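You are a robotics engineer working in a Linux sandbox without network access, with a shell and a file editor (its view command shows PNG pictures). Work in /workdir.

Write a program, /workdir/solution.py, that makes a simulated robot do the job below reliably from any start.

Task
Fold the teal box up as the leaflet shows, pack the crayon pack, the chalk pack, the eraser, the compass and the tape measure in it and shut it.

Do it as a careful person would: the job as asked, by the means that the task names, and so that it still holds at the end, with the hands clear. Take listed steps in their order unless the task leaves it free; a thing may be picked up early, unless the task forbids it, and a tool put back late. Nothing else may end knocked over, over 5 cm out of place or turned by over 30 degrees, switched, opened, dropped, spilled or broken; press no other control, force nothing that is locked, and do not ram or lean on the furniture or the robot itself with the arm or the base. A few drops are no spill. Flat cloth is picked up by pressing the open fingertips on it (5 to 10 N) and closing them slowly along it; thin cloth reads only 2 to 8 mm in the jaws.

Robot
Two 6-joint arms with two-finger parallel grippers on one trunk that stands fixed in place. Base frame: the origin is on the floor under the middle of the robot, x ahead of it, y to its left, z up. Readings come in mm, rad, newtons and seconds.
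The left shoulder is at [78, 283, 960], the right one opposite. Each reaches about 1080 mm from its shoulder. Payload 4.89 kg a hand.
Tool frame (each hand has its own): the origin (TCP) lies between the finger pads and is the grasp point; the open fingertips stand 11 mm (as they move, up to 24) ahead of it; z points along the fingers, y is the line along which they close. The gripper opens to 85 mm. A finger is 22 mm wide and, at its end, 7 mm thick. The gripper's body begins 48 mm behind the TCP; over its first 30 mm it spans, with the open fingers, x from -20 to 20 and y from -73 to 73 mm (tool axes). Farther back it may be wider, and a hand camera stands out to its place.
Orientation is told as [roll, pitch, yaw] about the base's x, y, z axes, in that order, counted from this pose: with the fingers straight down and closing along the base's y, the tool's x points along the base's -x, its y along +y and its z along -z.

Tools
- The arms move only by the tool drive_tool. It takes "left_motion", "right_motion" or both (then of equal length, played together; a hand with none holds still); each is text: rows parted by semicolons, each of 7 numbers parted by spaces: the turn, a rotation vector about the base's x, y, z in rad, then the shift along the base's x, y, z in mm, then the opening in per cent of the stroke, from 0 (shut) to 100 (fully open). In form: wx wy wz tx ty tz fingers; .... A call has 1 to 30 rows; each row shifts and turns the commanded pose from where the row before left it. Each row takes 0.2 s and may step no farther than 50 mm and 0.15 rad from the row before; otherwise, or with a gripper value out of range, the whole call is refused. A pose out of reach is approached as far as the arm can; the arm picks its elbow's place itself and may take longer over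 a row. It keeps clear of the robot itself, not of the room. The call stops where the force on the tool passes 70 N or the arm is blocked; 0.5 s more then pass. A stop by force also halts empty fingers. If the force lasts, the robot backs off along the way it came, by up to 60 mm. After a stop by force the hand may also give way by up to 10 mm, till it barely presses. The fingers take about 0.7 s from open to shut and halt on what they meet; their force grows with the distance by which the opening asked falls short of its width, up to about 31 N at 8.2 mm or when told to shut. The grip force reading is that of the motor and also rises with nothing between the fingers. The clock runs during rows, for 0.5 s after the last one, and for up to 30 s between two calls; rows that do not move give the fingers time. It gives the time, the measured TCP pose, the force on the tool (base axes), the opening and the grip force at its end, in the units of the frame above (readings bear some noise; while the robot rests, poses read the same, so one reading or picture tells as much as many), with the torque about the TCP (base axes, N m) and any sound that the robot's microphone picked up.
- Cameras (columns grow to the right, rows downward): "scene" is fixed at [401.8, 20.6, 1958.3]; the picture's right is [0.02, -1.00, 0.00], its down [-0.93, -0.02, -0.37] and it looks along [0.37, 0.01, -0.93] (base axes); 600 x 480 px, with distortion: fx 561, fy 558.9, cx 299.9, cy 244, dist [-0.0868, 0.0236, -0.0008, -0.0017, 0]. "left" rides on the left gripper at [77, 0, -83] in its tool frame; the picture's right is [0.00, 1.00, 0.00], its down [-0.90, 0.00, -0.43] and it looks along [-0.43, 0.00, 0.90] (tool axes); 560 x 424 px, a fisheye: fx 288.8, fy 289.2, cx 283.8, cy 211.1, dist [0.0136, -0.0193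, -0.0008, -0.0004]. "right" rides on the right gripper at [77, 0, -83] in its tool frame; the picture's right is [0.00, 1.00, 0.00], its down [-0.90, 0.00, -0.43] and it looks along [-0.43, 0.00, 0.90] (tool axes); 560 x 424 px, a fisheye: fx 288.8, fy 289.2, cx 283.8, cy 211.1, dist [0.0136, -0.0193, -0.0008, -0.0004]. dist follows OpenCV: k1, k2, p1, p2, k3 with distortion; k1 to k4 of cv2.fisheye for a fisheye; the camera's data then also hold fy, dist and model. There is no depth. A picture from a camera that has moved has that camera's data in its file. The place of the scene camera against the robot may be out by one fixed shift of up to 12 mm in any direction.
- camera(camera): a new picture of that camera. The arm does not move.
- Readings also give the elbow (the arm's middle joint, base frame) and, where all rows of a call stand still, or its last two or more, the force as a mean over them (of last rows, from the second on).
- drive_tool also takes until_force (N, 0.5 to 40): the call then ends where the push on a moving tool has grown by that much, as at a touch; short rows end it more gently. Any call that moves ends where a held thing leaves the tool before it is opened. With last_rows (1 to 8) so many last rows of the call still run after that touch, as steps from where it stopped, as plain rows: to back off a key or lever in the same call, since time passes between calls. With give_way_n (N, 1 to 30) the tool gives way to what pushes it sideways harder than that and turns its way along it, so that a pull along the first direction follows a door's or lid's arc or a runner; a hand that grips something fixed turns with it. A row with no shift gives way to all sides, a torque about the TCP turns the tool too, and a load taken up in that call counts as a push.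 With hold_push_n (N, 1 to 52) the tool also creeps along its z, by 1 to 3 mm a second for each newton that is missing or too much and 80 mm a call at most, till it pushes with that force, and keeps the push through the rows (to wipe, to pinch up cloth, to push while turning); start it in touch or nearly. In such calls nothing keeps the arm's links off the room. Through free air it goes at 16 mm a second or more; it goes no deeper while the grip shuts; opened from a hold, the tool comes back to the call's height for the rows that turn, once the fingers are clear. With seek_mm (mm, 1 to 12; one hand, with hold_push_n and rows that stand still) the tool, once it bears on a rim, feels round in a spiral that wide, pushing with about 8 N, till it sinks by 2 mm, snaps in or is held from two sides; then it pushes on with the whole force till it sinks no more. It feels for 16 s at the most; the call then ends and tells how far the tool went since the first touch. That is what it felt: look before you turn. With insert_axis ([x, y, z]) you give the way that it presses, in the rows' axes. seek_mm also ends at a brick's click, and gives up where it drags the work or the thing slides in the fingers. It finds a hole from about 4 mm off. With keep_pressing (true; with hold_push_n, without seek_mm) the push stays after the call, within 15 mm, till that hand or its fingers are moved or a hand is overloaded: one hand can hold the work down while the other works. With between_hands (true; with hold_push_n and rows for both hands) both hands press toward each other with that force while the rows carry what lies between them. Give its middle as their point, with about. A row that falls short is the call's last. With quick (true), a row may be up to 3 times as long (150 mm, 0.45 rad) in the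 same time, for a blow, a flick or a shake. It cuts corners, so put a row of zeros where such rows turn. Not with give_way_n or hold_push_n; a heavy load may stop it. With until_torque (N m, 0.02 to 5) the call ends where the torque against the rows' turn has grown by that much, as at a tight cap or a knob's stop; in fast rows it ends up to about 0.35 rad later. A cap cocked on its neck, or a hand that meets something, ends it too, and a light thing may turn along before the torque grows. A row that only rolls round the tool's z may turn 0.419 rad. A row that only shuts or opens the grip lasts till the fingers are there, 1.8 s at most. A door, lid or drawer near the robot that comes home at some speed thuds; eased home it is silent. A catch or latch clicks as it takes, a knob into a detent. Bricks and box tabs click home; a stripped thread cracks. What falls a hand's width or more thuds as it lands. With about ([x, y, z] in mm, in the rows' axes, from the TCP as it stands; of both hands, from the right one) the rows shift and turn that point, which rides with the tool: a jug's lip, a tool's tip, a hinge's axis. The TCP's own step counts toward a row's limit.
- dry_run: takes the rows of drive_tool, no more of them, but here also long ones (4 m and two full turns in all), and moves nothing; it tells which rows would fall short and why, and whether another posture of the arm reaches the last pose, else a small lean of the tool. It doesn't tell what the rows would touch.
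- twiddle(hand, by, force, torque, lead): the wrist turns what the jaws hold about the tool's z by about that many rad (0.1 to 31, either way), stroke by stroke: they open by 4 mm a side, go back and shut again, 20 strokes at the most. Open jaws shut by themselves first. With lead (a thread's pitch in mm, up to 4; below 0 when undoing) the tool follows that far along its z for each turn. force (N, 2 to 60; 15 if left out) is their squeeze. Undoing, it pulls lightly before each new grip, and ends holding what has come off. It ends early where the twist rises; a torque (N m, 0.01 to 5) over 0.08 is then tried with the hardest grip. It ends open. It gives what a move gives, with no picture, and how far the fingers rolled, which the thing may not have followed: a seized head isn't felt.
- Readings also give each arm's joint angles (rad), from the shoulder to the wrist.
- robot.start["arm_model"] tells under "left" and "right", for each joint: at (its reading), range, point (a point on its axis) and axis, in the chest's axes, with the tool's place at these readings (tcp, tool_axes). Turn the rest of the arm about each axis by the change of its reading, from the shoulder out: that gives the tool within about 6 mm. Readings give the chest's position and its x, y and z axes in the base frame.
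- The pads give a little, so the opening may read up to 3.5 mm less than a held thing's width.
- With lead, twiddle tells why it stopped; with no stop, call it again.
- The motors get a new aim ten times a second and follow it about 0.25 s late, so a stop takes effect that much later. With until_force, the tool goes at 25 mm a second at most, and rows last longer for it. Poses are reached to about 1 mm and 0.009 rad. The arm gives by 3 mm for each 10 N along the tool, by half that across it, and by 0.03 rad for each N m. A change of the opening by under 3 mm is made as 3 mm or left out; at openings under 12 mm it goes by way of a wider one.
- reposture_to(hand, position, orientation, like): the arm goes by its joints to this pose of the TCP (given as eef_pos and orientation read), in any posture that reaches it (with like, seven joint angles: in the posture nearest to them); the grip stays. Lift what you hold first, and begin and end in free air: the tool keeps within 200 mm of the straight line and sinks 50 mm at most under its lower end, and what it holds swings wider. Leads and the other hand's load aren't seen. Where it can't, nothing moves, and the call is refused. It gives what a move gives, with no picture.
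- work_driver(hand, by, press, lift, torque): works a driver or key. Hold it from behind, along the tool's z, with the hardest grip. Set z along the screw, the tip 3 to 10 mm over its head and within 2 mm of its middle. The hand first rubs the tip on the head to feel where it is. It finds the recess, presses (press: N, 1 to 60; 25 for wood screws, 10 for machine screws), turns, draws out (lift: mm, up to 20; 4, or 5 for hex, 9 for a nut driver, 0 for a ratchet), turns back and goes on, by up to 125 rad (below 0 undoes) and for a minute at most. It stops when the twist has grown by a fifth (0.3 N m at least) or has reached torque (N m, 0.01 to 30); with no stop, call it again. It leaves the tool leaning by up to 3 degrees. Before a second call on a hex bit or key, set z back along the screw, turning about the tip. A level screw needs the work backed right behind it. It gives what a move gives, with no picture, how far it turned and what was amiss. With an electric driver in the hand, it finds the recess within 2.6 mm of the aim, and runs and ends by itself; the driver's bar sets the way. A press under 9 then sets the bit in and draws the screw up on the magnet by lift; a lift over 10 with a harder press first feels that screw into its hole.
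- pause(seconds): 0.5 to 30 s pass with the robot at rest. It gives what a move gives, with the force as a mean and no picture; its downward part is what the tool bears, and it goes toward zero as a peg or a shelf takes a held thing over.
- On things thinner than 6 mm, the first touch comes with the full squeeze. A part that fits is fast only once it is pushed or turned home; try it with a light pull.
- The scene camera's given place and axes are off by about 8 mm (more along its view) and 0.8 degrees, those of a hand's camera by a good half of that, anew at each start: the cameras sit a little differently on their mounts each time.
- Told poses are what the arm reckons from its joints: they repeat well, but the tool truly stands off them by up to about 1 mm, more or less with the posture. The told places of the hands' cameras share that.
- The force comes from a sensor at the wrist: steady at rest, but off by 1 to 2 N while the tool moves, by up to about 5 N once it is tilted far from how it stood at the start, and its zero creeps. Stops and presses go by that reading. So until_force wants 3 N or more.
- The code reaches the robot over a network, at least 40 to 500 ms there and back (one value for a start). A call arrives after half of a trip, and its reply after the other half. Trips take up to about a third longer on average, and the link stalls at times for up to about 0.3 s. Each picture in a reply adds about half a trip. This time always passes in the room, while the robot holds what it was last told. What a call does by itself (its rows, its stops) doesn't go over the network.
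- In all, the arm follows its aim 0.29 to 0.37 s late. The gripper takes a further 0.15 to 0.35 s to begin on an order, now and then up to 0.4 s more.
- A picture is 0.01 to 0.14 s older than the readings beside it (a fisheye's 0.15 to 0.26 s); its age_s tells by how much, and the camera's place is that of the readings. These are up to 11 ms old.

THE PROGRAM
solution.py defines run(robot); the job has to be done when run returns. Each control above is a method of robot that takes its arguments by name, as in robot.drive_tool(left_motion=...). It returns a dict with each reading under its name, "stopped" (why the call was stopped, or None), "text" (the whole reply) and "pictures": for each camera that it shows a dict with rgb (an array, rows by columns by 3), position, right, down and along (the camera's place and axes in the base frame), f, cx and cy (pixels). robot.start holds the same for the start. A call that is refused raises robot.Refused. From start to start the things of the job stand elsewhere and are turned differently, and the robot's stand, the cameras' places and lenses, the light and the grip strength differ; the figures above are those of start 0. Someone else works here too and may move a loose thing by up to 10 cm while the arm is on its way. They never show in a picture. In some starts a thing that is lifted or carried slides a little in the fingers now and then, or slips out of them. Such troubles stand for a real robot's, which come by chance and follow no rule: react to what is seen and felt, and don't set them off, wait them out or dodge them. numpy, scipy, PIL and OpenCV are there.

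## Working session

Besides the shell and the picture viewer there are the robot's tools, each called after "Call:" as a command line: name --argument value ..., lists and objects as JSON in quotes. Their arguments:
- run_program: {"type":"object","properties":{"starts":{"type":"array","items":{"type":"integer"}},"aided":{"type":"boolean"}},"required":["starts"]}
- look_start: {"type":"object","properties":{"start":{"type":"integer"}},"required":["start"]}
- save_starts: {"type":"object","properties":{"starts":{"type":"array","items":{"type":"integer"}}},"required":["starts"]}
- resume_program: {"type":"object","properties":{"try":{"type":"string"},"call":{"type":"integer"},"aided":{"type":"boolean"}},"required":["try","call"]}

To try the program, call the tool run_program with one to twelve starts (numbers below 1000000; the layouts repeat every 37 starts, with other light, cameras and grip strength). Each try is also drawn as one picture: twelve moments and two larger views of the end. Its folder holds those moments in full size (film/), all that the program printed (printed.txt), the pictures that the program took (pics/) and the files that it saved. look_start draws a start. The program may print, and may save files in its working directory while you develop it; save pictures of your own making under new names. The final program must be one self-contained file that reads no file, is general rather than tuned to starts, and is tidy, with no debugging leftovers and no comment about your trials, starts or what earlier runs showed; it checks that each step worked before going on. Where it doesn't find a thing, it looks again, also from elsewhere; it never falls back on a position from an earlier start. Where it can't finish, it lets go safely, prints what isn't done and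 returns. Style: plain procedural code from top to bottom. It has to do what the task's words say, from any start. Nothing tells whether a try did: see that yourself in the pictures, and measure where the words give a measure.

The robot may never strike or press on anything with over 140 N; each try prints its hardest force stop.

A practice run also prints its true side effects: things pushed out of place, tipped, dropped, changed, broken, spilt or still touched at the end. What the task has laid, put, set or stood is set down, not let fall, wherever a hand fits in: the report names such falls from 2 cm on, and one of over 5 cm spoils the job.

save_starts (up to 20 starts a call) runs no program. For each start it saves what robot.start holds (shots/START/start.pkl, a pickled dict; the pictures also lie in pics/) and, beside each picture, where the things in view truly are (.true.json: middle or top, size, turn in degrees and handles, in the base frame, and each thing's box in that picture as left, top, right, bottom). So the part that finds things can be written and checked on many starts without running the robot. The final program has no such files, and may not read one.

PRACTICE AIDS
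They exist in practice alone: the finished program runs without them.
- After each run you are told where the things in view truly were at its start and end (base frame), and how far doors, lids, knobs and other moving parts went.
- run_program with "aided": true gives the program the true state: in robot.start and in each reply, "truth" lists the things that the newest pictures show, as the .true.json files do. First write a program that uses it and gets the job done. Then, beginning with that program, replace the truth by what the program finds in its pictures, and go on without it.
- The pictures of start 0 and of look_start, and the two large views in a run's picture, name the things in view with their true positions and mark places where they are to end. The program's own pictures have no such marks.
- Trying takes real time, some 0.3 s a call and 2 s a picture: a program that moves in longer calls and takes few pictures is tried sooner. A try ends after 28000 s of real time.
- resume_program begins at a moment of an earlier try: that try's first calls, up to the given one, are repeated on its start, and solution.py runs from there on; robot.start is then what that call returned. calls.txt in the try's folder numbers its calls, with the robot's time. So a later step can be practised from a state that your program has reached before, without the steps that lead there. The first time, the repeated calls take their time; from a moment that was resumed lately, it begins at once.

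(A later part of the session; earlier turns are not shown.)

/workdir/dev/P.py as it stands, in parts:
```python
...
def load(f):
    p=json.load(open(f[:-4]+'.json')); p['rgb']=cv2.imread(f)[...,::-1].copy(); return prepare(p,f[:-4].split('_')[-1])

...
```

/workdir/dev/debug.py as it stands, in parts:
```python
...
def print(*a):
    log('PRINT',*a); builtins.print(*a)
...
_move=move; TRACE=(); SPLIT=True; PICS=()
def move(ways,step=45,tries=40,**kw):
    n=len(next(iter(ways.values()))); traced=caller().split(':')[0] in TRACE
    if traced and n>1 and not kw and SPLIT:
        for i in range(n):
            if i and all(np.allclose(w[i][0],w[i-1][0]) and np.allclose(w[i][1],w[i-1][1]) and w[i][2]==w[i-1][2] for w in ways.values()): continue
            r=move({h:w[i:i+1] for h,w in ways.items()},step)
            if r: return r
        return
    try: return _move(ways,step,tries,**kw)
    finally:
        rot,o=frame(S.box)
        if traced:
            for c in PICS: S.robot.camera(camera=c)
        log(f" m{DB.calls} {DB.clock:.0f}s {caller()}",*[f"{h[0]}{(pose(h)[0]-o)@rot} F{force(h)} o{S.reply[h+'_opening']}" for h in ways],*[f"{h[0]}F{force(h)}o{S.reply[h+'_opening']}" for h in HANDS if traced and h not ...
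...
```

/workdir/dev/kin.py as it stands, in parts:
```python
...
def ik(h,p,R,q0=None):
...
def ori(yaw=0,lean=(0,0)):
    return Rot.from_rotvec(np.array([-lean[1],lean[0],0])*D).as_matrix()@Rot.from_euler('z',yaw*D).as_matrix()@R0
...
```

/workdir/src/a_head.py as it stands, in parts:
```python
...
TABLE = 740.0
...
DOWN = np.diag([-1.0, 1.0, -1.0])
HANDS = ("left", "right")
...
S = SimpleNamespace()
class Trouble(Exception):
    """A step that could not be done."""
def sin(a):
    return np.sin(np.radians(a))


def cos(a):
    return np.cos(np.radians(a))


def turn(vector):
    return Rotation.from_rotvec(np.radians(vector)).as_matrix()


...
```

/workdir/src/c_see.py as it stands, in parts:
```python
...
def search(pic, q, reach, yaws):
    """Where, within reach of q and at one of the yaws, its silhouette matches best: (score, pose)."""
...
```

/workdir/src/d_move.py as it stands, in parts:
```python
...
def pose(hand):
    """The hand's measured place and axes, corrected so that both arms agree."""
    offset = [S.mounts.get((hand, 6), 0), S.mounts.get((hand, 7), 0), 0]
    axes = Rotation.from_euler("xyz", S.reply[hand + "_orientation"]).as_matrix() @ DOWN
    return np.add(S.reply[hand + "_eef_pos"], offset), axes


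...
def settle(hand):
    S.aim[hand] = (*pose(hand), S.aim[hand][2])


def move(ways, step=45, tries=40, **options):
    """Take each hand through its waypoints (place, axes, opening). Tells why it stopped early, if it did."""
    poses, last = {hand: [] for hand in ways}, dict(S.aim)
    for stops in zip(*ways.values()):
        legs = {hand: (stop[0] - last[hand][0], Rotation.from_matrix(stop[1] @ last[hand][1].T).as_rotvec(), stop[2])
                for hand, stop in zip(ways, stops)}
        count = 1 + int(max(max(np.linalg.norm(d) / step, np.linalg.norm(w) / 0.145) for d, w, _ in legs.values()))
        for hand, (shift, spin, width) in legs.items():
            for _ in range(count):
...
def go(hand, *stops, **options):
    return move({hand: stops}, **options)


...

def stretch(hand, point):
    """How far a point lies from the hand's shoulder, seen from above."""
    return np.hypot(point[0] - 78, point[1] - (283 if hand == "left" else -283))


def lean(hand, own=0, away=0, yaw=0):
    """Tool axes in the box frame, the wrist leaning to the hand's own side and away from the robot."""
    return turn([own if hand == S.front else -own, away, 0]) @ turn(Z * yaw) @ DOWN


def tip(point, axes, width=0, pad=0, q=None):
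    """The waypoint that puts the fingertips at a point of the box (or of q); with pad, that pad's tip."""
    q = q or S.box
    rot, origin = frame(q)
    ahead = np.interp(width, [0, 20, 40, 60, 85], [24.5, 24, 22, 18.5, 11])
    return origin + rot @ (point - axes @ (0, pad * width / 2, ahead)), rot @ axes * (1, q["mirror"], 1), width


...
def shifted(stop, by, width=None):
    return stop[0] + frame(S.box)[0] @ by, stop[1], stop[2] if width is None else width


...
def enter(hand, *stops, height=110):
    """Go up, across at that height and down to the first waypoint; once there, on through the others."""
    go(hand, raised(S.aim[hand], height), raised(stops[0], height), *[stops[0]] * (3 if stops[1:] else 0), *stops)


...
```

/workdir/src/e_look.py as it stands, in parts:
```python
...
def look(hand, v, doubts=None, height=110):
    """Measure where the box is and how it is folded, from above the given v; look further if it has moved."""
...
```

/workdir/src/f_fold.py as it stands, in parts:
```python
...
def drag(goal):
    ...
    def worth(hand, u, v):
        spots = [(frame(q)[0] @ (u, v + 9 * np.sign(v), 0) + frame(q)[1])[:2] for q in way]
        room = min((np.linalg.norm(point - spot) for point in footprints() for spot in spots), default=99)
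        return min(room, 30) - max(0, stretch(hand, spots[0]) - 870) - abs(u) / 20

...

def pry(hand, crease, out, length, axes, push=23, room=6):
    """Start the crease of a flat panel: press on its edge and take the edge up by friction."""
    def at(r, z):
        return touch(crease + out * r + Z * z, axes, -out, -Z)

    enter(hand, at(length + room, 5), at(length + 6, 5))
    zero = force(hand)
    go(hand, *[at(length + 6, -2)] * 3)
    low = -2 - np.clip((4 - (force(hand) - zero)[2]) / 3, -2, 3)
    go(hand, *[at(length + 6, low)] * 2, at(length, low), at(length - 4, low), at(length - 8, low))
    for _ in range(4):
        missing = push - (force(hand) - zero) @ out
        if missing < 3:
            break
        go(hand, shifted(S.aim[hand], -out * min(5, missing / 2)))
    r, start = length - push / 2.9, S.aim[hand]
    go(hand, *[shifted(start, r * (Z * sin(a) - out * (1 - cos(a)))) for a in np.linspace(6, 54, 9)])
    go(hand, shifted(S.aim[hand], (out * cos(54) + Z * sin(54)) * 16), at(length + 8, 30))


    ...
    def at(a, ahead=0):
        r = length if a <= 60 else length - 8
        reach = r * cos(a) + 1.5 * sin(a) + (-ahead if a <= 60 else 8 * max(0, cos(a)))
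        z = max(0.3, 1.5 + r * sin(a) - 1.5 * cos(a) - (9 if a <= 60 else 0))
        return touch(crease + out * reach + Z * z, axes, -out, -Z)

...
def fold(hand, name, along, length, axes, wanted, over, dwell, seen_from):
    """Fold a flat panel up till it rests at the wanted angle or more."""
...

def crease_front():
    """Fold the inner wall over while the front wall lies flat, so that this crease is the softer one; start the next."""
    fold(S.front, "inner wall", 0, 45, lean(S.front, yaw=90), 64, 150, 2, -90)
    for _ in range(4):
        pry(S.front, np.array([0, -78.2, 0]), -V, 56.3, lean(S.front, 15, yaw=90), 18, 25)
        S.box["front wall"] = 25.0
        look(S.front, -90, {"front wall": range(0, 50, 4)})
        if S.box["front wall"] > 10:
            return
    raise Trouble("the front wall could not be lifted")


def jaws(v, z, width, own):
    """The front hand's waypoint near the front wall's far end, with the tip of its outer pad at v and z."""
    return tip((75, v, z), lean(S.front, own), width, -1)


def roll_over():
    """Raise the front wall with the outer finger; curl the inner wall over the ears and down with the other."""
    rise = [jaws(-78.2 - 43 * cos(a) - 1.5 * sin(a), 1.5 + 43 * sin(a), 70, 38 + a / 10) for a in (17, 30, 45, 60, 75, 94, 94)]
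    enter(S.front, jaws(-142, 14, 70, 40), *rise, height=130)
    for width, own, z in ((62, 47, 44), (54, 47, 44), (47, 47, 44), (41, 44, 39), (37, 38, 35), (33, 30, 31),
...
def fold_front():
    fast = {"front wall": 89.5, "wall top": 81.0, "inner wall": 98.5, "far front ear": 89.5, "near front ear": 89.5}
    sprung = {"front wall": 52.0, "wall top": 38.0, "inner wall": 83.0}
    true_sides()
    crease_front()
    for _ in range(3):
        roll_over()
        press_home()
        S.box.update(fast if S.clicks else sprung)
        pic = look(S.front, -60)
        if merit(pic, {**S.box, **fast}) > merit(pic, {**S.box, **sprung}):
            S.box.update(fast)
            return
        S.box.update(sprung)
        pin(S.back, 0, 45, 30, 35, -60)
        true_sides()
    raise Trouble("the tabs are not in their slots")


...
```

```bash
cd /workdir && dev/l 056 20 "STAGE 1" 200 | grep -v "pry\|raised" | tail -42 | cut -c1-175
```

```text
 m48 112s fold:675 r[-16 -64 238] F[0 0 0] Fs=88 Ns=21 Fbe=-18 d(4.4,2.1,0.4) 
LOOK 49 112s fold:675 (775,-30,0.0) d(-0.8,1.5,-0.0) Fs=88 Ns=21 Ffe=-19 Fbe=-18
 m50 119s bend:662 r[-79 -25 48] F[-14 -2 12] Fs=88 Ns=145 Nfe=-20 Fbe=-18 Nbe=-20 d(-0.8,1.5,-0.0) 
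 m52 132s bend:664 r[-155 -25 108] F[0 0 0] Fs=88 Ns=89 Nfe=-20 Fbe=-18 Nbe=-20 d(-0.8,1.5,-0.0) 
 m53 135s fold:681 r[-17 -63 238] F[0 0 0] Fs=88 Ns=89 Nfe=-20 Fbe=-18 Nbe=-20 d(-0.8,1.5,-0.0) 
LOOK 54 135s fold:681 (775,-31,0.0) d(-0.5,1.7,-0.0) Fs=88 Ns=89 Ffe=-19 Nfe=-36/-20 Fbe=-18 Nbe=-20
 m55 143s bend_ear:706 r[70 -46 50] F[0 0 0] Fs=83 Ns=89 Ffe=151 Fbe=-18 Nbe=-20 d(-0.5,1.7,-0.0) 
 m57 149s bend_ear:708 r[72 -112 109] F[0 0 0] Fs=82 Ns=89 Ffe=86 Fbe=-18 Nbe=-20 d(-0.5,1.7,-0.0) 
 m58 155s bend_ear:706 r[-69 -46 51] F[0 0 0] Fs=82 Ns=83 Ffe=86 Nfe=150 Nbe=-20 d(-0.5,1.7,-0.0) 
 m60 161s bend_ear:708 r[-71 -112 109] F[0 0 0] Fs=82 Ns=83 Ffe=86 Nfe=86 Nbe=-20 d(-0.5,1.7,-0.0) 
 m61 163s fold_ears:721 r[-17 -63 238] F[0 0 0] Fs=82 Ns=83 Ffe=86 Nfe=86 Fbe=-18 Nbe=-20 d(-0.5,1.7,-0.0) 
LOOK 62 163s fold_ears:721 (774,-30,0.1) d(-0.3,1.4,-0.1) Fs=82 Ns=83 Ffe=87 Nfe=86 Fbe=-18 Nbe=-20
 m63 167s let_go:421 l[-15 27 44] F[0 0 0] Fs=82 Ns=83 Ffe=86 Nfe=86 Fbe=-18 Nbe=-20 d(-3.3,1.4,-0.1) 
 m64 168s let_go:423 l[-15 27 130] F[0 0 0] Fs=82 Ns=83 Ffe=86 Nfe=86 Fbe=-18 Nbe=-20 d(-3.3,1.4,-0.1) 
 m65 171s aside:428 l[-60 364 224] F[0 0 0] Fs=82 Ns=83 Ffe=86 Nfe=86 d(-3.3,1.4,-0.1) 
 m66 174s hold:416 r[0 -27 28] F[0 0 0] Fs=82 Ns=83 Ffe=86 Nfe=86 Fbe=-18 d(-3.3,1.4,-0.1) 
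 m67 176s press:407 r[0 -27 23] F[-7 0 24] Fs=82 Ns=83 Ffe=86 Nfe=86 Fbe=-18 d(-2.3,1.4,-0.1) 
 m68 180s pin:624 l[-17 123 239] F[0 0 0] Fs=82 Ns=83 Ffe=86 Nfe=86 Fbe=-18 d(-2.3,1.4,-0.1) 
LOOK 69 180s pin:624 (772,-30,0.1) d(-0.5,1.3,-0.1) Fs=82 Ns=83 Ffe=86 Nfe=87 Fbe=-18 Nbe=-20
 !! bend_ear:706 left hand out of reach, approached as far as the arm can: row 6 (row 6: joint 3 at its end (1 is at the shoulder); short by 11 mm and 0.017 rad)
 m70 182s bend_ear:706 l[132 99 116] F[0 0 0] Fs=82 Ns=83 Ffe=86 Nfe=86 Fbe=-18 d(-0.5,1.3,-0.1) 
 m72 188s bend_ear:708 l[71 108 110] F[0 0 0] Fs=82 Ns=83 Ffe=86 Nfe=86 Fbe=-18 d(-0.5,1.3,-0.1) 
 m73 194s bend_ear:706 l[-68 44 50] F[0 0 0] Fs=82 Ns=85 Ffe=86 Nfe=86 Nbe=150 d(-0.5,1.3,-0.1) 
 m75 200s bend_ear:708 l[-72 108 110] F[0 0 0] Fs=82 Ns=83 Ffe=86 Nfe=86 Nbe=86 d(-0.5,1.3,-0.1) 
 m76 202s fold_ears:721 l[-17 123 239] F[0 0 0] Fs=82 Ns=83 Ffe=86 Nfe=86 Nbe=86 d(-0.5,1.3,-0.1) 
LOOK 77 202s fold_ears:721 (773,-30,0.1) d(-0.7,1.4,-0.1) Fs=81 Ns=84 Ffe=87 Nfe=87/86 Fbe=-18 Nbe=85
 !! bend_ear:706 left hand out of reach, approached as far as the arm can: row 6 (row 6: joint 3 at its end (1 is at the shoulder); short by 10 mm and 0.017 rad)
 m78 207s bend_ear:706 l[132 98 115] F[0 0 0] Fs=82 Ns=83 Ffe=86 Nfe=86 Fbe=-18 Nbe=86 d(-0.7,1.4,-0.1) 
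 m80 216s bend_ear:708 l[71 108 111] F[0 0 0] Fs=82 Ns=83 Ffe=86 Nfe=86 Fbe=-18 Nbe=86 d(-0.7,1.4,-0.1) 
 m81 218s fold_ears:721 l[-17 124 240] F[0 0 0] Fs=82 Ns=83 Ffe=86 Nfe=86 Nbe=86 d(-0.7,1.4,-0.1) 
LOOK 82 218s fold_ears:721 (773,-30,0.1) d(-1.0,1.4,-0.1) Fs=81 Ns=84 Ffe=87 Nfe=88/86 Fbe=-18 Nbe=85
 !! bend_ear:706 left hand out of reach, approached as far as the arm can: row 6 (row 6: joint 3 at its end (1 is at the shoulder); short by 11 mm and 0.017 rad)
 m83 221s bend_ear:706 l[132 98 116] F[0 0 0] Fs=82 Ns=83 Ffe=86 Nfe=86 Fbe=-18 Nbe=86 d(-1.0,1.4,-0.1) 
 m85 231s bend_ear:708 l[71 109 110] F[0 0 0] Fs=82 Ns=83 Ffe=86 Nfe=86 Fbe=-18 d(-1.0,2.4,-0.1) 
 m86 233s fold_ears:721 l[-17 123 239] F[0 0 0] Fs=82 Ns=83 Ffe=86 Nfe=86 Nbe=86 d(-1.0,2.4,-0.1) 
LOOK 87 233s fold_ears:721 (773,-30,0.1) d(-1.0,2.2,-0.1) Fs=82 Ns=84 Ffe=87 Nfe=88/86 Fbe=-18 Nbe=85
 !! bend_ear:706 left hand out of reach, approached as far as the arm can: row 6 (row 6: joint 3 at its end (1 is at the shoulder); short by 11 mm and 0.017 rad)
 m88 236s bend_ear:706 l[131 98 116] F[0 0 0] Fs=82 Ns=83 Ffe=86 Nfe=86 Fbe=-18 Nbe=86 d(-0.0,2.2,-0.1) 
 m90 249s bend_ear:708 l[71 108 110] F[0 0 0] Fs=82 Ns=83 Ffe=86 Nfe=86 Fbe=-18 d(-0.0,2.2,-0.1) 
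 m91 251s fold_ears:721 l[-17 124 239] F[0 0 0] Fs=82 Ns=83 Ffe=86 Nfe=86 Nbe=86 d(-0.0,2.2,-0.1) 
LOOK 92 251s fold_ears:721 (773,-30,0.1) d(-0.3,2.1,-0.1) Fs=82 Ns=84 Ffe=87 Nfe=88/86 Fbe=-18 Nbe=85
PRINT Stopped: the back ears do not keep their fold [' fold_ears(other(holder))', ' ~~~~~~~~~^^^^^^^^^^^^^^^', ' File "solution.py", line 722, in fold_ears', ' raise Trouble(f
```

```bash
cd /workdir && cat dev/kin.py; python3 -c "
import pickle,numpy as np
s=pickle.load(open('shots/0/start.pkl','rb'))
for h in ('left','right'):
  m=s['arm_model'][h]
  print(h, {k:v for k,v in m.items() if k!='joints'})
  for j in m['joints']: print(j)
"
```

```text
import numpy as np, pickle
from scipy.spatial.transform import Rotation as Rot
AM=pickle.load(open('/workdir/shots/3/start.pkl','rb'))['arm_model']
R0=np.diag([-1.,1,-1]); D=np.pi/180
IDX=[0,1,3,4,5,6]
def rotm(a,t):
    K=np.array([[0,-a[2],a[1]],[a[2],0,-a[0]],[-a[1],a[0],0]]); return np.eye(3)+np.sin(t)*K+(1-np.cos(t))*K@K
def fk(h,q):
    m=AM[h]; R=np.eye(3); t=np.array([0,0,960.]); pts=[];ax=[]
    for k,i in enumerate(IDX):
        a=np.array(m['axis'][i]); a/=np.linalg.norm(a); p=np.array(m['point'][i])
        pts.append(R@p+t); ax.append(R@a)
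        Q=rotm(a,q[k]-m['at'][i]); t=t+R@(p-Q@p); R=R@Q
    return R@np.array(m['tcp'])+t, R@np.array(m['tool_axes']).T, np.array(pts), np.array(ax)
def ik(h,p,R,q0=None):
    m=AM[h]; lo,hi=np.array(m['range'])[IDX].T
    q=np.array(m['at'])[IDX] if q0 is None else q0.copy()
    for it in range(80):
        p1,R1,pts,ax=fk(h,q); e=np.r_[(p-p1)/300,Rot.from_matrix(R@R1.T).as_rotvec()]
        if np.linalg.norm(e)<1e-4: break
        J=np.r_[np.cross(ax,p1-pts).T/300,ax.T]
        dq=J.T@np.linalg.solve(J@J.T+1e-3*np.eye(6),e); dq*=min(1,.3/np.abs(dq).max()); q=np.clip(q+dq,lo,hi)
    return q,np.linalg.norm(e)*300
def ori(yaw=0,lean=(0,0)):
    return Rot.from_rotvec(np.array([-lean[1],lean[0],0])*D).as_matrix()@Rot.from_euler('z',yaw*D).as_matrix()@R0
if __name__=='__main__':
    for lean in [(0,0),(0,-15),(0,-30),(0,-45),(-10,-30),(-15,0),(-30,0),(15,0),(0,15)]:
        R=ori(0,lean); row=[]
        for y in (-300,-200,-100,0,100,200,300):
            q=None;best=0
            for x in range(600,1200,10):
                q,e=ik('right',np.array([x,y,740.])-R[:,2]*24,R,q)
                if e>1 or q[2]<.25: break
                best=x
            row.append(best)
        print(lean,row)
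left {'at': [-0.12811, 0.40055, 0.0, 1.42977, 1.82998, 1.57045, -0.12828], 'range': [[-2.96706, 2.96706], [-1.65806, 1.95477], [0.0, 0.0], [0.03491, 2.86234], [-1.15192, 4.76475], [-2.96706, 2.96706], [-3.05433, 3.05433]], 'point': [[60.0, 420.0, 0.0], [77.6, 283.1, 0.0], [77.6, 283.1, 0.0], [225.3, 434.2, 391.4], [601.0, 482.6, 290.8], [617.2, 356.6, 290.8], [716.4, 369.4, 190.8]], 'axis': [[0.0, 0.0, -1.0], [-0.1277, 0.9918, 0.0], [0.0, 0.0, 0.0], [-0.1277, 0.9918, 0.0], [0.1277, -0.9918, 0.0], [0.9918, 0.1277, -0.0003], [0.0002, 0.0004, 1.0]], 'slides': [False, False, False, False, False, False, False], 'tcp': [716.4, 369.3, 48.7], 'tool_axes': [[-1.0, 0.0002, 0.0002], [0.0002, 1.0, -0.0004], [-0.0002, -0.0004, -1.0]]}Traceback (most recent call last):
  File "<string>", line 7, in <module>
    for j in m['joints']: print(j)
             ~^^^^^^^^^^
KeyError: 'joints'
```

```bash
cd /workdir && python3 - <<'E'
s=open('src/d_move.py').read()
a=s.index('def move('); b=s.index('def go(')
s=s[:a]+'''def shoulder(hand):
    """Where the arm's first axis stands."""
    return np.array([60, 420 if hand == "left" else -420, 960])


def spare(hand, point, axes):
    """By how much the arm could stretch beyond this pose."""
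    wrist = point - 242 * axes[:, 2] - shoulder(hand)
    out = np.hypot(*wrist[:2])
    tilt = np.arctan2(axes[:2, 2] @ wrist[:2] / out, -axes[2, 2])
    return 817 - np.hypot(np.sqrt(max(0, out ** 2 - 134 ** 2)) - 100 * np.cos(tilt), wrist[2] - 100 * np.sin(tilt))


def eased(hand, stop):
    """The waypoint, leaning about the fingertips toward the shoulder as far as the arm's length demands."""
    point, axes, width = stop
    end, hinge = point + 22 * axes[:, 2], np.cross(point - shoulder(hand), Z)
    for degrees in range(40):
        if spare(hand, point, axes) > (10 if degrees else 6):
            break
        axes = turn(hinge / np.linalg.norm(hinge)) @ axes
        point = end - 22 * axes[:, 2]
    return point, axes, width


def plan(ways, step):
    """For each hand, the rows that take it through its waypoints, and the aim after each row."""
    rows, last = {hand: [] for hand in ways}, dict(S.aim)
    for stops in zip(*[[eased(hand, stop) for stop in ways[hand]] for hand in ways]):
        legs = {hand: (stop[0] - last[hand][0], Rotation.from_matrix(stop[1] @ last[hand][1].T).as_rotvec(), stop[2])
                for hand, stop in zip(ways, stops)}
        count = 1 + int(max(max(np.linalg.norm(d) / step, np.linalg.norm(w) / 0.145) for d, w, _ in legs.values()))
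        for hand, (shift, spin, width) in legs.items():
            for _ in range(count):
                last[hand] = last[hand][0] + shift / count, turn(np.degrees(spin) / count) @ last[hand][1], width
                rows[hand].append((" ".join(f"{x:.5f}" for x in (*spin / count, *shift / count, width / 0.85)), last[hand]))
    return rows


def move(ways, step=45, **options):
    """Take each hand through its waypoints (place, axes, opening). Tells why it stopped early, if it did."""
    for _ in range(60):
        rows = plan(ways, step)
        S.reply = S.robot.drive_tool(**{hand + "_motion": ";".join(row for row, _ in rows[hand][:30]) for hand in ways},
                                     **options)
        text, stopped = S.reply["text"], S.reply["stopped"]
        S.clicks += text.count("click")
        early = re.search(r"(?:stopped in|as the arm can:) row (\\d+)", text)
        for hand in ways:
            done = int(early[1]) if early else min(30, len(rows[hand]))
            S.aim[hand] = rows[hand][done - 1][1]
            if early or stopped or "hold_push_n" in options:
                settle(hand)
        if stopped and not ("left the tool" in stopped or "as was asked" in stopped):
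            raise Trouble(stopped)
        if stopped and (S.carrying or options):
            return stopped
        ways = {hand: [stop for _, stop in rows[hand][done - bool(stopped):]] for hand in ways}
        if not any(ways.values()):
            return None
    raise Trouble("an arm does not get where it should")


'''+s[b:]
a=s.index('def stretch('); b=s.index('def lean(')
s=s[:a]+s[b:]
open('src/d_move.py','w').write(s)
s=open('src/f_fold.py').read()
s=s.replace("max(0, stretch(hand, spots[0]) - 870)","max(0, 20 - spare(hand, np.append(spots[0], TABLE + 22), DOWN))")
open('src/f_fold.py','w').write(s)
s=open('dev/debug.py').read()
s=s.replace("def move(ways,step=45,tries=40,**kw):","def move(ways,step=45,**kw):").replace("try: return _move(ways,step,tries,**kw)","try: return _move(ways,step,**kw)")
open('dev/debug.py','w').write(s)
E
python3 - <<'E'
exec(open('/workdir/dev/P.py').read())
import kin
rng=np.random.default_rng(0)
for i in range(12):
    h=HANDS[i%2]; ax=kin.ori(rng.uniform(-60,60),(rng.uniform(-40,40),rng.uniform(-15,15))); y=rng.uniform(-100,400)*(1 if h=='left' else -1); z=rng.uniform(760,1000); q=None
    for x in range(600,1200,2):
        q,e=kin.ik(h,np.array([x,y,z]),ax,q)
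        if e>.5: break
    print(h,x,round(spare(h,np.array([x,y,z]),ax),1),q.round(2))
E
grep -h "out of reach" runs/0[45]*/log.txt | sed 's/[0-9]\+/N/g' | sort | uniq -c | sort -rn | head -5 | cut -c1-250
```

```text
left 836 -2.2 [0.53 1.33 0.03 1.48 1.94 0.79]
right 858 -2.3 [ 0.17  1.23  0.03  1.05  1.66 -0.69]
left 984 0.4 [0.39 1.45 0.03 2.18 1.65 1.02]
right 760 0.9 [0.28 1.36 0.03 0.89 1.46 0.93]
left 1072 -1.8 [ 0.05  1.45  0.03  1.96  1.51 -0.92]
right 754 -2.6 [0.11 1.33 0.03 0.59 1.73 0.42]
left 988 -1.7 [0.08 1.4  0.03 1.53 1.77 0.46]
right 978 -1.4 [-0.04  1.42  0.03  1.45  1.77  0.36]
left 972 -0.3 [0.23 1.43 0.03 1.71 1.58 0.38]
right 902 -0.2 [ 0.43  1.33  0.03  1.67  1.78 -0.42]
left 948 -1.2 [0.36 1.49 0.03 1.91 1.52 0.97]
right 890 -0.6 [0.35 1.5  0.03 1.53 1.74 1.08]
      8   !! bend_ear:N right hand out of reach, approached as far as the arm can: row N (row N: joint N at its end (N is at the shoulder); short by N.N mm and N.N rad)
      8   !! bend_ear:N left hand out of reach, approached as far as the arm can: row N (row N: joint N at its end (N is at the shoulder); short by N.N mm and N.N rad)
      1 [N] view r: p[ -N.N  N.N N.N] e[N. N. N.] F[-N.N  N.N -N. ] oN.N  box [N.N, N.N, N.N] N.N tN right hand out of reach, approached as far as the arm can: row N (row N: joint N at its en
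      1 [N] view r: p[  N.N -N.N N.N] e[N. N. N.] F[-N.N  N.N -N.N] oN.N  box [N.N, N.N, N.N] N.N tN right hand out of reach, approached as far as the arm can: row N (row N: joint N at its en
      1 [N] view r: p[  N.N -N.N N.N] e[N. N. N.] F[-N.N  N.N  N. ] oN.N  box [N.N, N.N, N.N] N.N tN right hand out of reach, approached as far as the arm can: row N (row N: joint N at its en
```

```bash
cd /workdir && dev/b 4
```

```text
(no output)
```

Call:
run_program --starts '[1,17,31]' --aided true

```text
start 1: the program ran to its end; ended at 561 s after 239 calls; force stops 0; side effects: none; picture: runs/057_start1/film.png
truly, at the start (base frame, mm): teal box middle [757.0, 161.0, 741.0], turned 167.0 degrees; crayon pack middle [825.0, 525.0, 749.0], turned -99.0 degrees; teal box inside top [756.0, 159.0, 743.0], turned 167.0 degrees; chalk pack middle [751.0, 432.0, 750.0], turned 9.0 degrees; eraser middle [909.0, -176.0, 748.0], turned -11.0 degrees; compass middle [835.0, -229.0, 748.0], turned -98.0 degrees; tape measure middle [680.0, -302.0, 749.0], turned -136.0 degrees; teal box right front ear middle [658.0, 290.0, 741.0], turned to -0.0 degrees (shut 90.0, open 0.0); teal box right side middle [634.0, 190.0, 741.0], turned to 0.0 degrees (shut 90.0, open 0.0); teal box front wall middle [780.0, 259.0, 741.0], turned to -0.0 degrees (shut 90.0, open 0.0); teal box right back ear middle [611.0, 92.0, 741.0], turned to 0.0 degrees (shut 90.0, open 0.0); teal box wall top middle [786.0, 286.0, 741.0], turned to -0.0 degrees (shut 90.0, open 0.0); teal box inner wall middle [792.0, 312.0, 741.0], turned to 0.0 degrees (shut 90.0, open 0.0); teal box back wall middle [733.0, 63.0, 741.0], turned to -0.0 degrees (shut 90.0, open 0.0); teal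 box lid flap middle [690.0, -119.0, 741.0], turned to 0.0 degrees (shut 90.0, open 0.0); teal box right lid wing middle [598.0, -6.0, 741.0], turned to 0.0 degrees (shut 90.0, open 0.0)
truly, at the end (base frame, mm): teal box middle [767.0, 128.0, 741.0], turned 180.0 degrees; crayon pack middle [825.0, 525.0, 749.0], turned -99.0 degrees; teal box inside top [767.0, 126.0, 743.0], turned 180.0 degrees; chalk pack middle [751.0, 432.0, 750.0], turned 9.0 degrees; eraser middle [909.0, -176.0, 748.0], turned -11.0 degrees; compass middle [835.0, -229.0, 748.0], turned -98.0 degrees; tape measure middle [680.0, -302.0, 749.0], turned -136.0 degrees; teal box wall top middle [767.0, 201.0, 789.0], turned to 92.6 degrees (shut 90.0, open 0.0); teal box inner wall middle [767.0, 197.0, 766.0], turned to 86.6 degrees (shut 90.0, open 0.0); teal box front wall middle [767.0, 205.0, 766.0], turned to 89.4 degrees (shut 90.0, open 0.0); teal box right side middle [666.0, 128.0, 766.0], turned to 90.3 degrees (shut 90.0, open 0.0); teal box right back ear middle [692.0, 53.0, 765.0], turned to 85.2 degrees (shut 90.0, open 0.0); teal box left side middle [868.0, 127.0, 766.0], turned to 90.5 degrees (shut 90.0, open 0.0); teal box left back ear middle [841.0, 52.0, 765.0], turned to 86.1 degrees (shut 90.0, open 0.0); teal box right front ear middle [695.0, 201.0, 765.0], turned to 89.6 degrees (shut 90.0, open 0.0); teal box back wall middle [767.0, 29.0, 752.0], turned to 25.8 degrees (shut 90.0, open 0.0)
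truly, parts that move: teal box right front ear turns from 90 (shut) to 0 (open) degrees: -0 at the start, -46 to 151.1 on the way, 89.6 at the end; teal box right side turns from 90 (shut) to 0 (open) degrees: 0 at the start, 0 to 151 on the way, 90.3 at the end; teal box front wall turns from 90 (shut) to 0 (open) degrees: -0 at the start, -0.2 to 90.7 on the way, 89.4 at the end; teal box right back ear turns from 90 (shut) to 0 (open) degrees: 0 at the start, -45.9 to 149.1 on the way, 85.2 at the end; teal box wall top turns from 90 (shut) to 0 (open) degrees: -0 at the start, -2.3 to 95.1 on the way, 92.6 at the end; teal box inner wall turns from 90 (shut) to 0 (open) degrees: 0 at the start, 0 to 139.4 on the way, 86.6 at the end; teal box back wall turns from 90 (shut) to 0 (open) degrees: -0 at the start, -0.6 to 65.2 on the way, 25.8 at the end; teal box lid flap turns from 90 (shut) to 0 (open) degrees: 0 at the start, 0 to 90.7 on the way, 45.1 at the end

start 17: the program ran to its end; ended at 339 s after 138 calls; force stops 0; side effects: kit box is still touched; picture: runs/057_start17/film.png
truly, at the start (base frame, mm): teal box middle [825.0, -159.0, 741.0], turned 18.0 degrees; crayon pack middle [790.0, 380.0, 749.0], turned -155.0 degrees; teal box inside top [824.0, -158.0, 743.0], turned 18.0 degrees; chalk pack middle [837.0, 260.0, 750.0], turned -77.0 degrees; eraser middle [700.0, -374.0, 748.0], turned 106.0 degrees; compass middle [921.0, -453.0, 748.0], turned 88.0 degrees; tape measure middle [954.0, -344.0, 749.0], turned 161.0 degrees; teal box lid flap middle [735.0, 114.0, 741.0], turned to 0.0 degrees (shut 90.0, open 0.0); teal box left lid wing middle [653.0, -6.0, 741.0], turned to 0.0 degrees (shut 90.0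, open 0.0); teal box lid middle [763.0, 27.0, 741.0], turned to 0.0 degrees (shut 90.0, open 0.0); teal box left front ear middle [737.0, -296.0, 741.0], turned to -0.0 degrees (shut 90.0, open 0.0); teal box left side middle [705.0, -198.0, 741.0], turned to 0.0 degrees (shut 90.0, open 0.0); teal box left back ear middle [674.0, -103.0, 741.0], turned to 0.0 degrees (shut 90.0, open 0.0); teal box right lid wing middle [872.0, 66.0, 741.0], turned to 0.0 degrees (shut 90.0, open 0.0); teal box back wall middle [793.0, -64.0, 741.0], turned to -0.0 degrees (shut 90.0, open 0.0)
truly, at the end (base frame, mm): teal box middle [776.0, -115.0, 741.0], turned 0.0 degrees; crayon pack middle [790.0, 380.0, 749.0], turned -155.0 degrees; teal box inside top [776.0, -113.0, 743.0], turned 0.0 degrees; chalk pack middle [837.0, 260.0, 750.0], turned -77.0 degrees; eraser middle [700.0, -374.0, 748.0], turned 106.0 degrees; compass middle [921.0, -453.0, 748.0], turned 88.0 degrees; tape measure middle [954.0, -344.0, 749.0], turned 161.0 degrees; teal box back wall middle [775.0, -14.0, 742.0], turned to 0.4 degrees (shut 90.0, open 0.0); teal box right back ear middle [850.0, -38.0, 766.0], turned to 84.9 degrees (shut 90.0, open 0.0); teal box left back ear middle [700.0, -40.0, 766.0], turned to 84.9 degrees (shut 90.0, open 0.0); teal box right side middle [878.0, -114.0, 766.0], turned to 89.4 degrees (shut 90.0, open 0.0); teal box left side middle [674.0, -115.0, 766.0], turned to 89.4 degrees (shut 90.0, open 0.0); teal box lid middle [774.0, 82.0, 742.0], turned to -0.4 degrees (shut 90.0, open 0.0); teal box right front ear middle [849.0, -189.0, 766.0], turned to 86.5 degrees (shut 90.0, open 0.0); teal box left front ear middle [704.0, -190.0, 766.0], turned to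 85.9 degrees (shut 90.0, open 0.0); teal box front wall middle [777.0, -215.0, 742.0], turned to 0.1 degrees (shut 90.0, open 0.0)
truly, parts that move: teal box lid flap turns from 90 (shut) to 0 (open) degrees: 0 at the start, 0 to 0 on the way, -0 at the end; teal box left lid wing turns from 90 (shut) to 0 (open) degrees: 0 at the start, 0 to 0 on the way, 0 at the end; teal box lid turns from 90 (shut) to 0 (open) degrees: 0 at the start, -0.4 to 0 on the way, -0.4 at the end; teal box left front ear turns from 90 (shut) to 0 (open) degrees: -0 at the start, -45 to 150.7 on the way, 85.9 at the end; teal box left side turns from 90 (shut) to 0 (open) degrees: 0 at the start, 0 to 150.7 on the way, 89.4 at the end; teal box left back ear turns from 90 (shut) to 0 (open) degrees: 0 at the start, -45 to 149.3 on the way, 84.9 at the end; teal box right lid wing turns from 90 (shut) to 0 (open) degrees: 0 at the start, 0 to 0 on the way, 0 at the end; teal box back wall turns from 90 (shut) to 0 (open) degrees: -0 at the start, -0 to 0.4 on the way, 0.4 at the end
Stopped: the front wall could not be lifted ['    crease_front()', '    ~~~~~~~~~~~~^^', '  File "solution.py", line 790, in crease_front', '    raise Trouble("the front wall could not be lifted")']

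start 31: the program ran to its end; ended at 527 s after 209 calls; force stops 0; side effects: none; picture: runs/057_start31/film.png
truly, at the start (base frame, mm): teal box middle [784.0, 133.0, 741.0], turned 21.0 degrees; crayon pack middle [873.0, 493.0, 749.0], turned -110.0 degrees; teal box inside top [783.0, 135.0, 743.0], turned 21.0 degrees; chalk pack middle [741.0, 526.0, 750.0], turned 52.0 degrees; eraser middle [785.0, -148.0, 748.0], turned -107.0 degrees; compass middle [898.0, -88.0, 748.0], turned 174.0 degrees; tape measure middle [836.0, -254.0, 749.0], turned -61.0 degrees; teal box left lid wing middle [604.0, 277.0, 741.0], turned to 0.0 degrees (shut 90.0, open 0.0); teal box lid flap middle [679.0, 401.0, 741.0], turned to 0.0 degrees (shut 90.0, open 0.0); teal box lid middle [713.0, 316.0, 741.0], turned to 0.0 degrees (shut 90.0, open 0.0); teal box left back ear middle [631.0, 181.0, 741.0], turned to 0.0 degrees (shut 90.0, open 0.0); teal box left front ear middle [704.0, -8.0, 741.0], turned to -0.0 degrees (shut 90.0, open 0.0); teal box back wall middle [747.0, 227.0, 741.0], turned to -0.0 degrees (shut 90.0, open 0.0); teal box right lid wing middle [819.0, 361.0, 741.0], turned to 0.0 degrees (shut 90.0, open 0.0); teal box left side middle [667.0, 88.0, 741.0], turned to 0.0 degrees (shut 90.0, open 0.0); teal box right back ear middle [864.0, 272.0, 741.0], turned to 0.0 degrees (shut 90.0, open 0.0)
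truly, at the end (base frame, mm): teal box middle [762.0, 110.0, 741.0], turned 0.0 degrees; crayon pack middle [873.0, 493.0, 749.0], turned -110.0 degrees; teal box inside top [762.0, 112.0, 743.0], turned 0.0 degrees; chalk pack middle [741.0, 526.0, 750.0], turned 52.0 degrees; eraser middle [785.0, -148.0, 748.0], turned -107.0 degrees; compass middle [871.0, -183.0, 748.0], turned 179.0 degrees; tape measure middle [836.0, -254.0, 749.0], turned -61.0 degrees; teal box wall top middle [762.0, 37.0, 789.0], turned to 92.8 degrees (shut 90.0, open 0.0); teal box inner wall middle [762.0, 41.0, 766.0], turned to 86.4 degrees (shut 90.0, open 0.0); teal box front wall middle [762.0, 34.0, 766.0], turned to 89.4 degrees (shut 90.0, open 0.0); teal box right side middle [864.0, 111.0, 766.0], turned to 89.6 degrees (shut 90.0, open 0.0); teal box left side middle [660.0, 110.0, 766.0], turned to 89.7 degrees (shut 90.0, open 0.0); teal box right back ear middle [837.0, 186.0, 766.0], turned to 85.5 degrees (shut 90.0, open 0.0); teal box left back ear middle [687.0, 186.0, 766.0], turned to 85.0 degrees (shut 90.0, open 0.0); teal box left front ear middle [690.0, 37.0, 766.0], turned to 89.6 degrees (shut 90.0, open 0.0); teal box back wall middle [762.0, 209.0, 752.0], turned to 26.0 degrees (shut 90.0, open 0.0)
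truly, parts that move: teal box left lid wing turns from 90 (shut) to 0 (open) degrees: 0 at the start, 0 to 159.6 on the way, 95 at the end; teal box lid flap turns from 90 (shut) to 0 (open) degrees: 0 at the start, 0 to 89.4 on the way, 44.5 at the end; teal box lid turns from 90 (shut) to 0 (open) degrees: 0 at the start, -0.3 to 3.3 on the way, 3.3 at the end; teal box left back ear turns from 90 (shut) to 0 (open) degrees: 0 at the start, -39.5 to 148.3 on the way, 85 at the end; teal box left front ear turns from 90 (shut) to 0 (open) degrees: -0 at the start, -39.5 to 150.5 on the way, 89.6 at the end; teal box back wall turns from 90 (shut) to 0 (open) degrees: -0 at the start, -0.7 to 65.7 on the way, 26 at the end; teal box right lid wing turns from 90 (shut) to 0 (open) degrees: 0 at the start, 0 to 161.8 on the way, 97.1 at the end; teal box left side turns from 90 (shut) to 0 (open) degrees: 0 at the start, 0 to 149.3 on the way, 89.7 at the end
```

```bash
cd /workdir && dev/l 057 17 "STAGE 2" 260 | sed -e 's/Fs=.*Nbe=[0-9/]*//; s/Fs=.*Nfe=[0-9/]*//' | tail -n +8 | head -34 | cut -c1-150; grep -h "!!" runs/057*/log.txt | cut -c1-200
```

```text
 m91 242s pry:665 r[0 -186 24] F[0 -17 5]  d(-0.7,2.2,-0.3) 
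 m92 242s pry:670 r[1 -185 25] F[-1 -19 5]  d(0.3,3.1,-0.3) 
 m93 243s pry:670 r[1 -184 24] F[0 -22 4]  d(0.3,4.1,-0.3) 
 m94 246s pry:672 r[0 -163 53] F[0 -7 2]  top=14 in=44 d(0.3,5.1,-0.3) 
 m95 247s pry:673 r[0 -195 55] F[0 0 0]  in=18 d(0.3,5.1,-0.3) 
 m96 251s fold:698 r[-16 -93 239] F[0 0 0]  d(0.3,5.1,-0.3) 
LOOK 97 251s fold:698 (775,-114,0.3) d(-0.4,2.2,-0.3)  in=19
 m99 259s bend:685 r[1 -113 47] F[0 -3 2]  fw=2 top=11 in=137 d(-0.4,2.2,-0.3) 
 m101 265s bend:687 r[1 -183 110] F[0 0 0]  fw=1 top=1 in=77 d(-0.4,1.2,-0.3) 
 m102 268s fold:704 r[-15 -93 239] F[0 0 0]  fw=1 d(-0.4,1.2,-0.3) 
LOOK 103 268s fold:704 (776,-114,0.3) d(-1.1,1.3,-0.3)  in=80
 m104 273s pry:661 r[0 -158 32] F[0 0 0]  fw=1 top=1 in=77 d(-0.1,1.3,-0.3) 
 m105 275s pry:663 r[0 -157 26] F[0 2 3]  fw=1 top=1 in=77 d(-0.1,1.3,-0.3) 
 m106 276s pry:665 r[0 -148 26] F[-1 -12 3]  top=1 in=85 d(-0.1,1.3,-0.3) 
 m107 277s pry:670 r[0 -148 26] F[-1 -16 2]  top=2 in=98 d(-0.1,1.3,-0.3) 
 m108 280s pry:672 r[0 -120 66] F[0 -1 0]  fw=2 top=5 in=114 d(-0.1,1.3,-0.3) 
 m109 281s pry:673 r[0 -163 61] F[-3 -5 8]  top=-2 in=52 d(-0.1,1.3,-0.3) 
 m110 285s crease_front:787 r[-17 -95 239] F[0 0 0]  d(-0.1,1.3,-0.3) 
LOOK 111 285s crease_front:787 (777,-115,-0.4) d(-1.4,1.9,0.4)  fw=1 in=80
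 m112 290s pry:661 r[0 -158 32] F[0 -1 0]  in=67 d(-1.4,1.9,0.4) 
 m113 291s pry:663 r[0 -158 26] F[0 0 2]  in=67 d(-1.4,1.9,0.4) 
 m114 293s pry:665 r[0 -148 26] F[-2 -12 4]  top=1 in=92 d(-1.4,1.9,0.4) 
 m115 294s pry:670 r[0 -146 27] F[-1 -15 6]  top=1 in=110 d(-1.4,1.9,0.4) 
 m116 295s pry:670 r[0 -145 27] F[-1 -17 6]  top=2 in=118 d(-1.4,1.9,0.4) 
 m117 298s pry:672 r[0 -118 64] F[0 -2 2]  fw=1 top=5 in=117 d(-1.4,1.9,0.4) 
 m118 299s pry:673 r[-1 -163 61] F[-3 -6 10]  top=-2 in=54 d(-1.4,1.9,0.4) 
 m119 303s crease_front:787 r[-18 -95 238] F[0 0 0]  d(-1.4,1.9,0.4) 
LOOK 120 303s crease_front:787 (776,-115,0.2) d(0.2,1.5,-0.2)  fw=1 in=79
 m121 308s pry:661 r[0 -157 31] F[0 -1 0]  in=68 d(0.2,1.5,-0.2) 
 m122 309s pry:663 r[0 -157 26] F[-1 0 4]  in=68 d(0.2,1.5,-0.2) 
 m123 311s pry:665 r[0 -148 26] F[0 -11 4]  top=1 in=92 d(0.2,1.5,-0.2) 
 m124 312s pry:670 r[0 -146 27] F[-2 -16 6]  top=2 in=113 d(0.2,1.5,-0.2) 
 m125 313s pry:670 r[0 -146 27] F[-2 -18 5]  top=3 in=119 d(0.2,1.5,-0.2) 
 m126 315s pry:672 r[0 -118 65] F[0 -1 1]  fw=2 top=5 in=116 d(0.2,1.5,-0.2) 
```

```bash
cd /workdir && python3 - <<'E'
s=open('src/f_fold.py').read()
s=s.replace('def pry(hand, crease, out, length, axes, push=23, room=6):','def pry(hand, crease, out, length, axes, push=23):')
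s=s.replace('''    enter(hand, at(length + room, 5), at(length + 6, 5))
''','''    enter(hand, at(length + 6, 5))
''')
a=s.index('def crease_front'); b=s.index('def jaws')
s=s[:a]+'''def crease_front():
    """Fold the inner wall over while the front wall lies flat, so that its crease is the softer one. Lift by it."""
    def grip(a, width):
        way = S.box["inner wall"] + 0.6 * a
        point = np.array([0, -78.2 - 54.8 * cos(a) - 24 * cos(way), 1.5 + 54.8 * sin(a) + 24 * sin(way)])
        return tip(point, lean(S.front, 90 - way), width)

    fold(S.front, "inner wall", 0, 45, lean(S.front, yaw=90), 64, 150, 2, -90)
    for _ in range(3):
        enter(S.front, shifted(grip(0, 40), Z * 35), grip(0, 40), *[grip(0, 0)] * 3)
        go(S.front, *[grip(a, 0) for a in (10, 20, 30, 40, 50, 58, 58, 58, 45, 32)])
        go(S.front, grip(32, 40))
        go(S.front, shifted(S.aim[S.front], Z * 50))
        S.box["front wall"] = 25.0
        look(S.front, -90, {"front wall": range(0, 50, 4)})
        if S.box["front wall"] > 12:
            return
    raise Trouble("the front wall could not be lifted")


'''+s[b:]
s=s.replace('"wall top": 81.0, "inner wall": 98.5','"wall top": 92.0, "inner wall": 87.5')
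open('src/f_fold.py','w').write(s)
E
dev/l 057 1 "STAGE 2" 260 | sed -e 's/Fs=.*Nbe=[0-9/]*//; s/Fs=.*Nfe=[0-9/]*//' | grep "LOOK\|STAGE\|pinch\|END" | cut -c1-150;  dev/l 057 31 "STAGE 2" 260 | sed -e 's/Fs=.*Nbe=[0-9/]*//; s/Fs=.*Nfe=[0-9/]*//' | grep "LOOK\|STAGE\|pinch\|END" | cut -c1-150
```

```text
STAGE 2 call 82 222s rolling the front wall over
LOOK 86 234s true_sides:778 (760,126,-0.2) d(-0.6,1.3,0.2) 
LOOK 95 251s fold:698 (761,123,-0.2) d(0.1,2.1,0.2)  in=18
LOOK 101 268s fold:704 (761,123,-0.1) d(-0.2,1.2,0.1)  in=80
LOOK 109 285s crease_front:787 (760,123,-0.0) d(0.6,1.4,0.0)  fw=2 in=79
LOOK 116 300s crease_front:787 (761,123,-0.1) d(-0.1,1.1,0.1)  fw=-3/1 in=79
LOOK 123 316s crease_front:787 (761,123,-0.2) d(-0.2,1.7,0.2)  fw=9 in=77
LOOK 131 333s crease_front:787 (761,122,-0.2) d(-0.3,1.3,0.2)  fw=29/28 in=76
 m158 372s pinch:819 l[76 -71 44] F[1 8 11] o13  fw=91 top=40 in=130 d(-0.3,0.3,0.2) 
 m165 382s pinch:819 l[76 -75 41] F[0 0 0] o13  fw=89 top=70 in=104 d(0.7,-1.7,0.2) 
 m166 384s pinch:819 l[77 -76 42] F[1 -1 1] o9  fw=90 top=70 in=110 d(0.7,-1.7,0.2) 
 m167 386s pinch:819 l[76 -76 41] F[0 0 0] o13  fw=90 top=80 in=98 d(0.7,-1.7,-0.8) heard: click, click
 m168 388s pinch:819 l[77 -76 41] F[0 0 0] o59  fw=90 top=80 in=98 d(0.7,-1.7,-0.8) 
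LOOK 176 400s fold_front:851 (763,126,-0.4) d(0.2,0.8,-0.6)  fw=90 top=81/93 in=98/86
STAGE 3 call 176 400s folding the lid's wings and flap
LOOK 180 408s pin:647 (763,126,-0.4) d(-0.3,0.8,-0.6)  fw=90 top=81 in=98
LOOK 188 422s fold:698 (764,125,-1.0) d(0.1,1.4,0.0)  Fw=22 fw=90 top=81 in=98
LOOK 193 442s fold:704 (764,126,-1.0) d(-0.2,1.7,0.0)  Fw=93 fw=90 top=81 in=98
LOOK 198 465s fold:704 (764,126,-1.0) d(0.7,1.9,0.0)  Fw=96 fw=90 top=81 in=98
LOOK 206 480s fold:698 (767,126,-0.3) d(-0.1,1.5,0.3)  Fw=96 Nw=21 fw=90 top=81 in=98
LOOK 211 500s fold:704 (768,127,-0.2) d(-0.8,2.0,0.2)  Fw=96 Nw=96 fw=90 top=81 in=98
LOOK 218 516s fold:698 (766,129,0.1) d(-0.0,1.7,-0.1)  Fw=97 Nw=96 flap=25/27 fw=90 top=81 in=98
LOOK 223 531s fold:704 (766,128,0.0) d(0.1,1.3,-0.0)  Fw=97 Nw=97 flap=45 fw=90 top=81 in=98
STAGE 4 call 223 531s folding the back wall
LOOK 229 540s pin:647 (765,128,0.0) d(-0.4,1.1,-0.0)  Fw=97 Nw=96 flap=44 fw=90 top=81/93 in=98/86
LOOK 237 557s fold_back_wall:897 (767,127,-0.2) d(-0.5,0.8,0.2)  Fw=97 Nw=97 flap=45 fw=90 top=81/93 in=98/87 bw=27/26 lid=-2
END call 239 561s  fw=89 top=93 in=87
STAGE 2 call 77 218s rolling the front wall over
LOOK 81 232s true_sides:778 (756,109,-0.2) d(0.3,1.8,0.2) 
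LOOK 89 249s fold:698 (757,112,-0.0) d(0.3,2.1,0.0)  in=18
LOOK 95 268s fold:704 (757,112,-0.0) d(0.1,2.1,0.0)  in=79
LOOK 103 285s crease_front:787 (757,112,0.0) d(-0.1,1.8,-0.0)  fw=17 in=79
 m128 328s pinch:819 r[75 -72 43] F[0 4 7] o11  fw=91 top=49 in=126 d(0.9,0.8,-0.0) 
 m134 338s pinch:819 r[75 -73 41] F[0 1 0] o13  fw=90 top=70 in=106 d(0.9,0.8,-0.0) 
 m135 340s pinch:819 r[75 -73 41] F[1 0 0] o9  fw=90 top=70 in=110 d(0.9,0.8,-0.0) 
 m136 342s pinch:819 r[75 -73 42] F[0 0 0] o13  fw=90 top=81 in=98 d(0.9,0.8,-0.0) heard: click, click
 m137 344s pinch:819 r[75 -73 41] F[0 0 0] o60  fw=90 top=81 in=98 d(0.9,0.8,-0.0) 
LOOK 145 357s fold_front:851 (758,110,0.4) d(0.1,1.9,-0.4)  fw=91/89 top=81/93 in=98/86
STAGE 3 call 145 357s folding the lid's wings and flap
LOOK 149 365s pin:647 (759,111,0.5) d(-0.9,2.4,-0.5)  fw=90 top=81 in=98
LOOK 157 380s fold:698 (760,111,1.0) d(-0.8,1.7,0.0)  Fw=22 fw=90 top=81 in=98
LOOK 162 401s fold:704 (760,112,1.0) d(-0.2,2.3,-0.0)  Fw=93 fw=90 top=81 in=98
LOOK 167 424s fold:704 (761,112,1.0) d(-0.5,2.2,-0.0)  Fw=96 fw=90 top=81 in=98
LOOK 175 440s fold:698 (763,110,0.1) d(-0.2,1.5,-0.1)  Fw=97 Nw=21 fw=90 top=81 in=98
LOOK 180 460s fold:704 (763,111,0.1) d(-0.9,1.4,-0.1)  Fw=96 Nw=97/95 fw=90 top=81 in=98
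LOOK 188 478s fold:698 (762,109,-0.0) d(-0.2,2.0,0.0)  Fw=97 Nw=97/95 flap=25/28 fw=90 top=81 in=98
LOOK 193 494s fold:704 (762,109,0.0) d(0.1,2.0,-0.0)  Fw=96 Nw=97/95 flap=43 fw=90 top=81 in=98
STAGE 4 call 193 494s folding the back wall
LOOK 199 503s pin:647 (761,109,0.0) d(0.2,2.6,-0.0)  Fw=96 Nw=96 flap=43 fw=90 top=81/93 in=98/86
LOOK 207 522s fold_back_wall:897 (761,111,0.0) d(0.5,2.4,-0.0)  Fw=97 Nw=96 flap=43 fw=90 top=81/93 in=98/86 bw=27 lid=-2
END call 209 527s  fw=89 top=93 in=86
```

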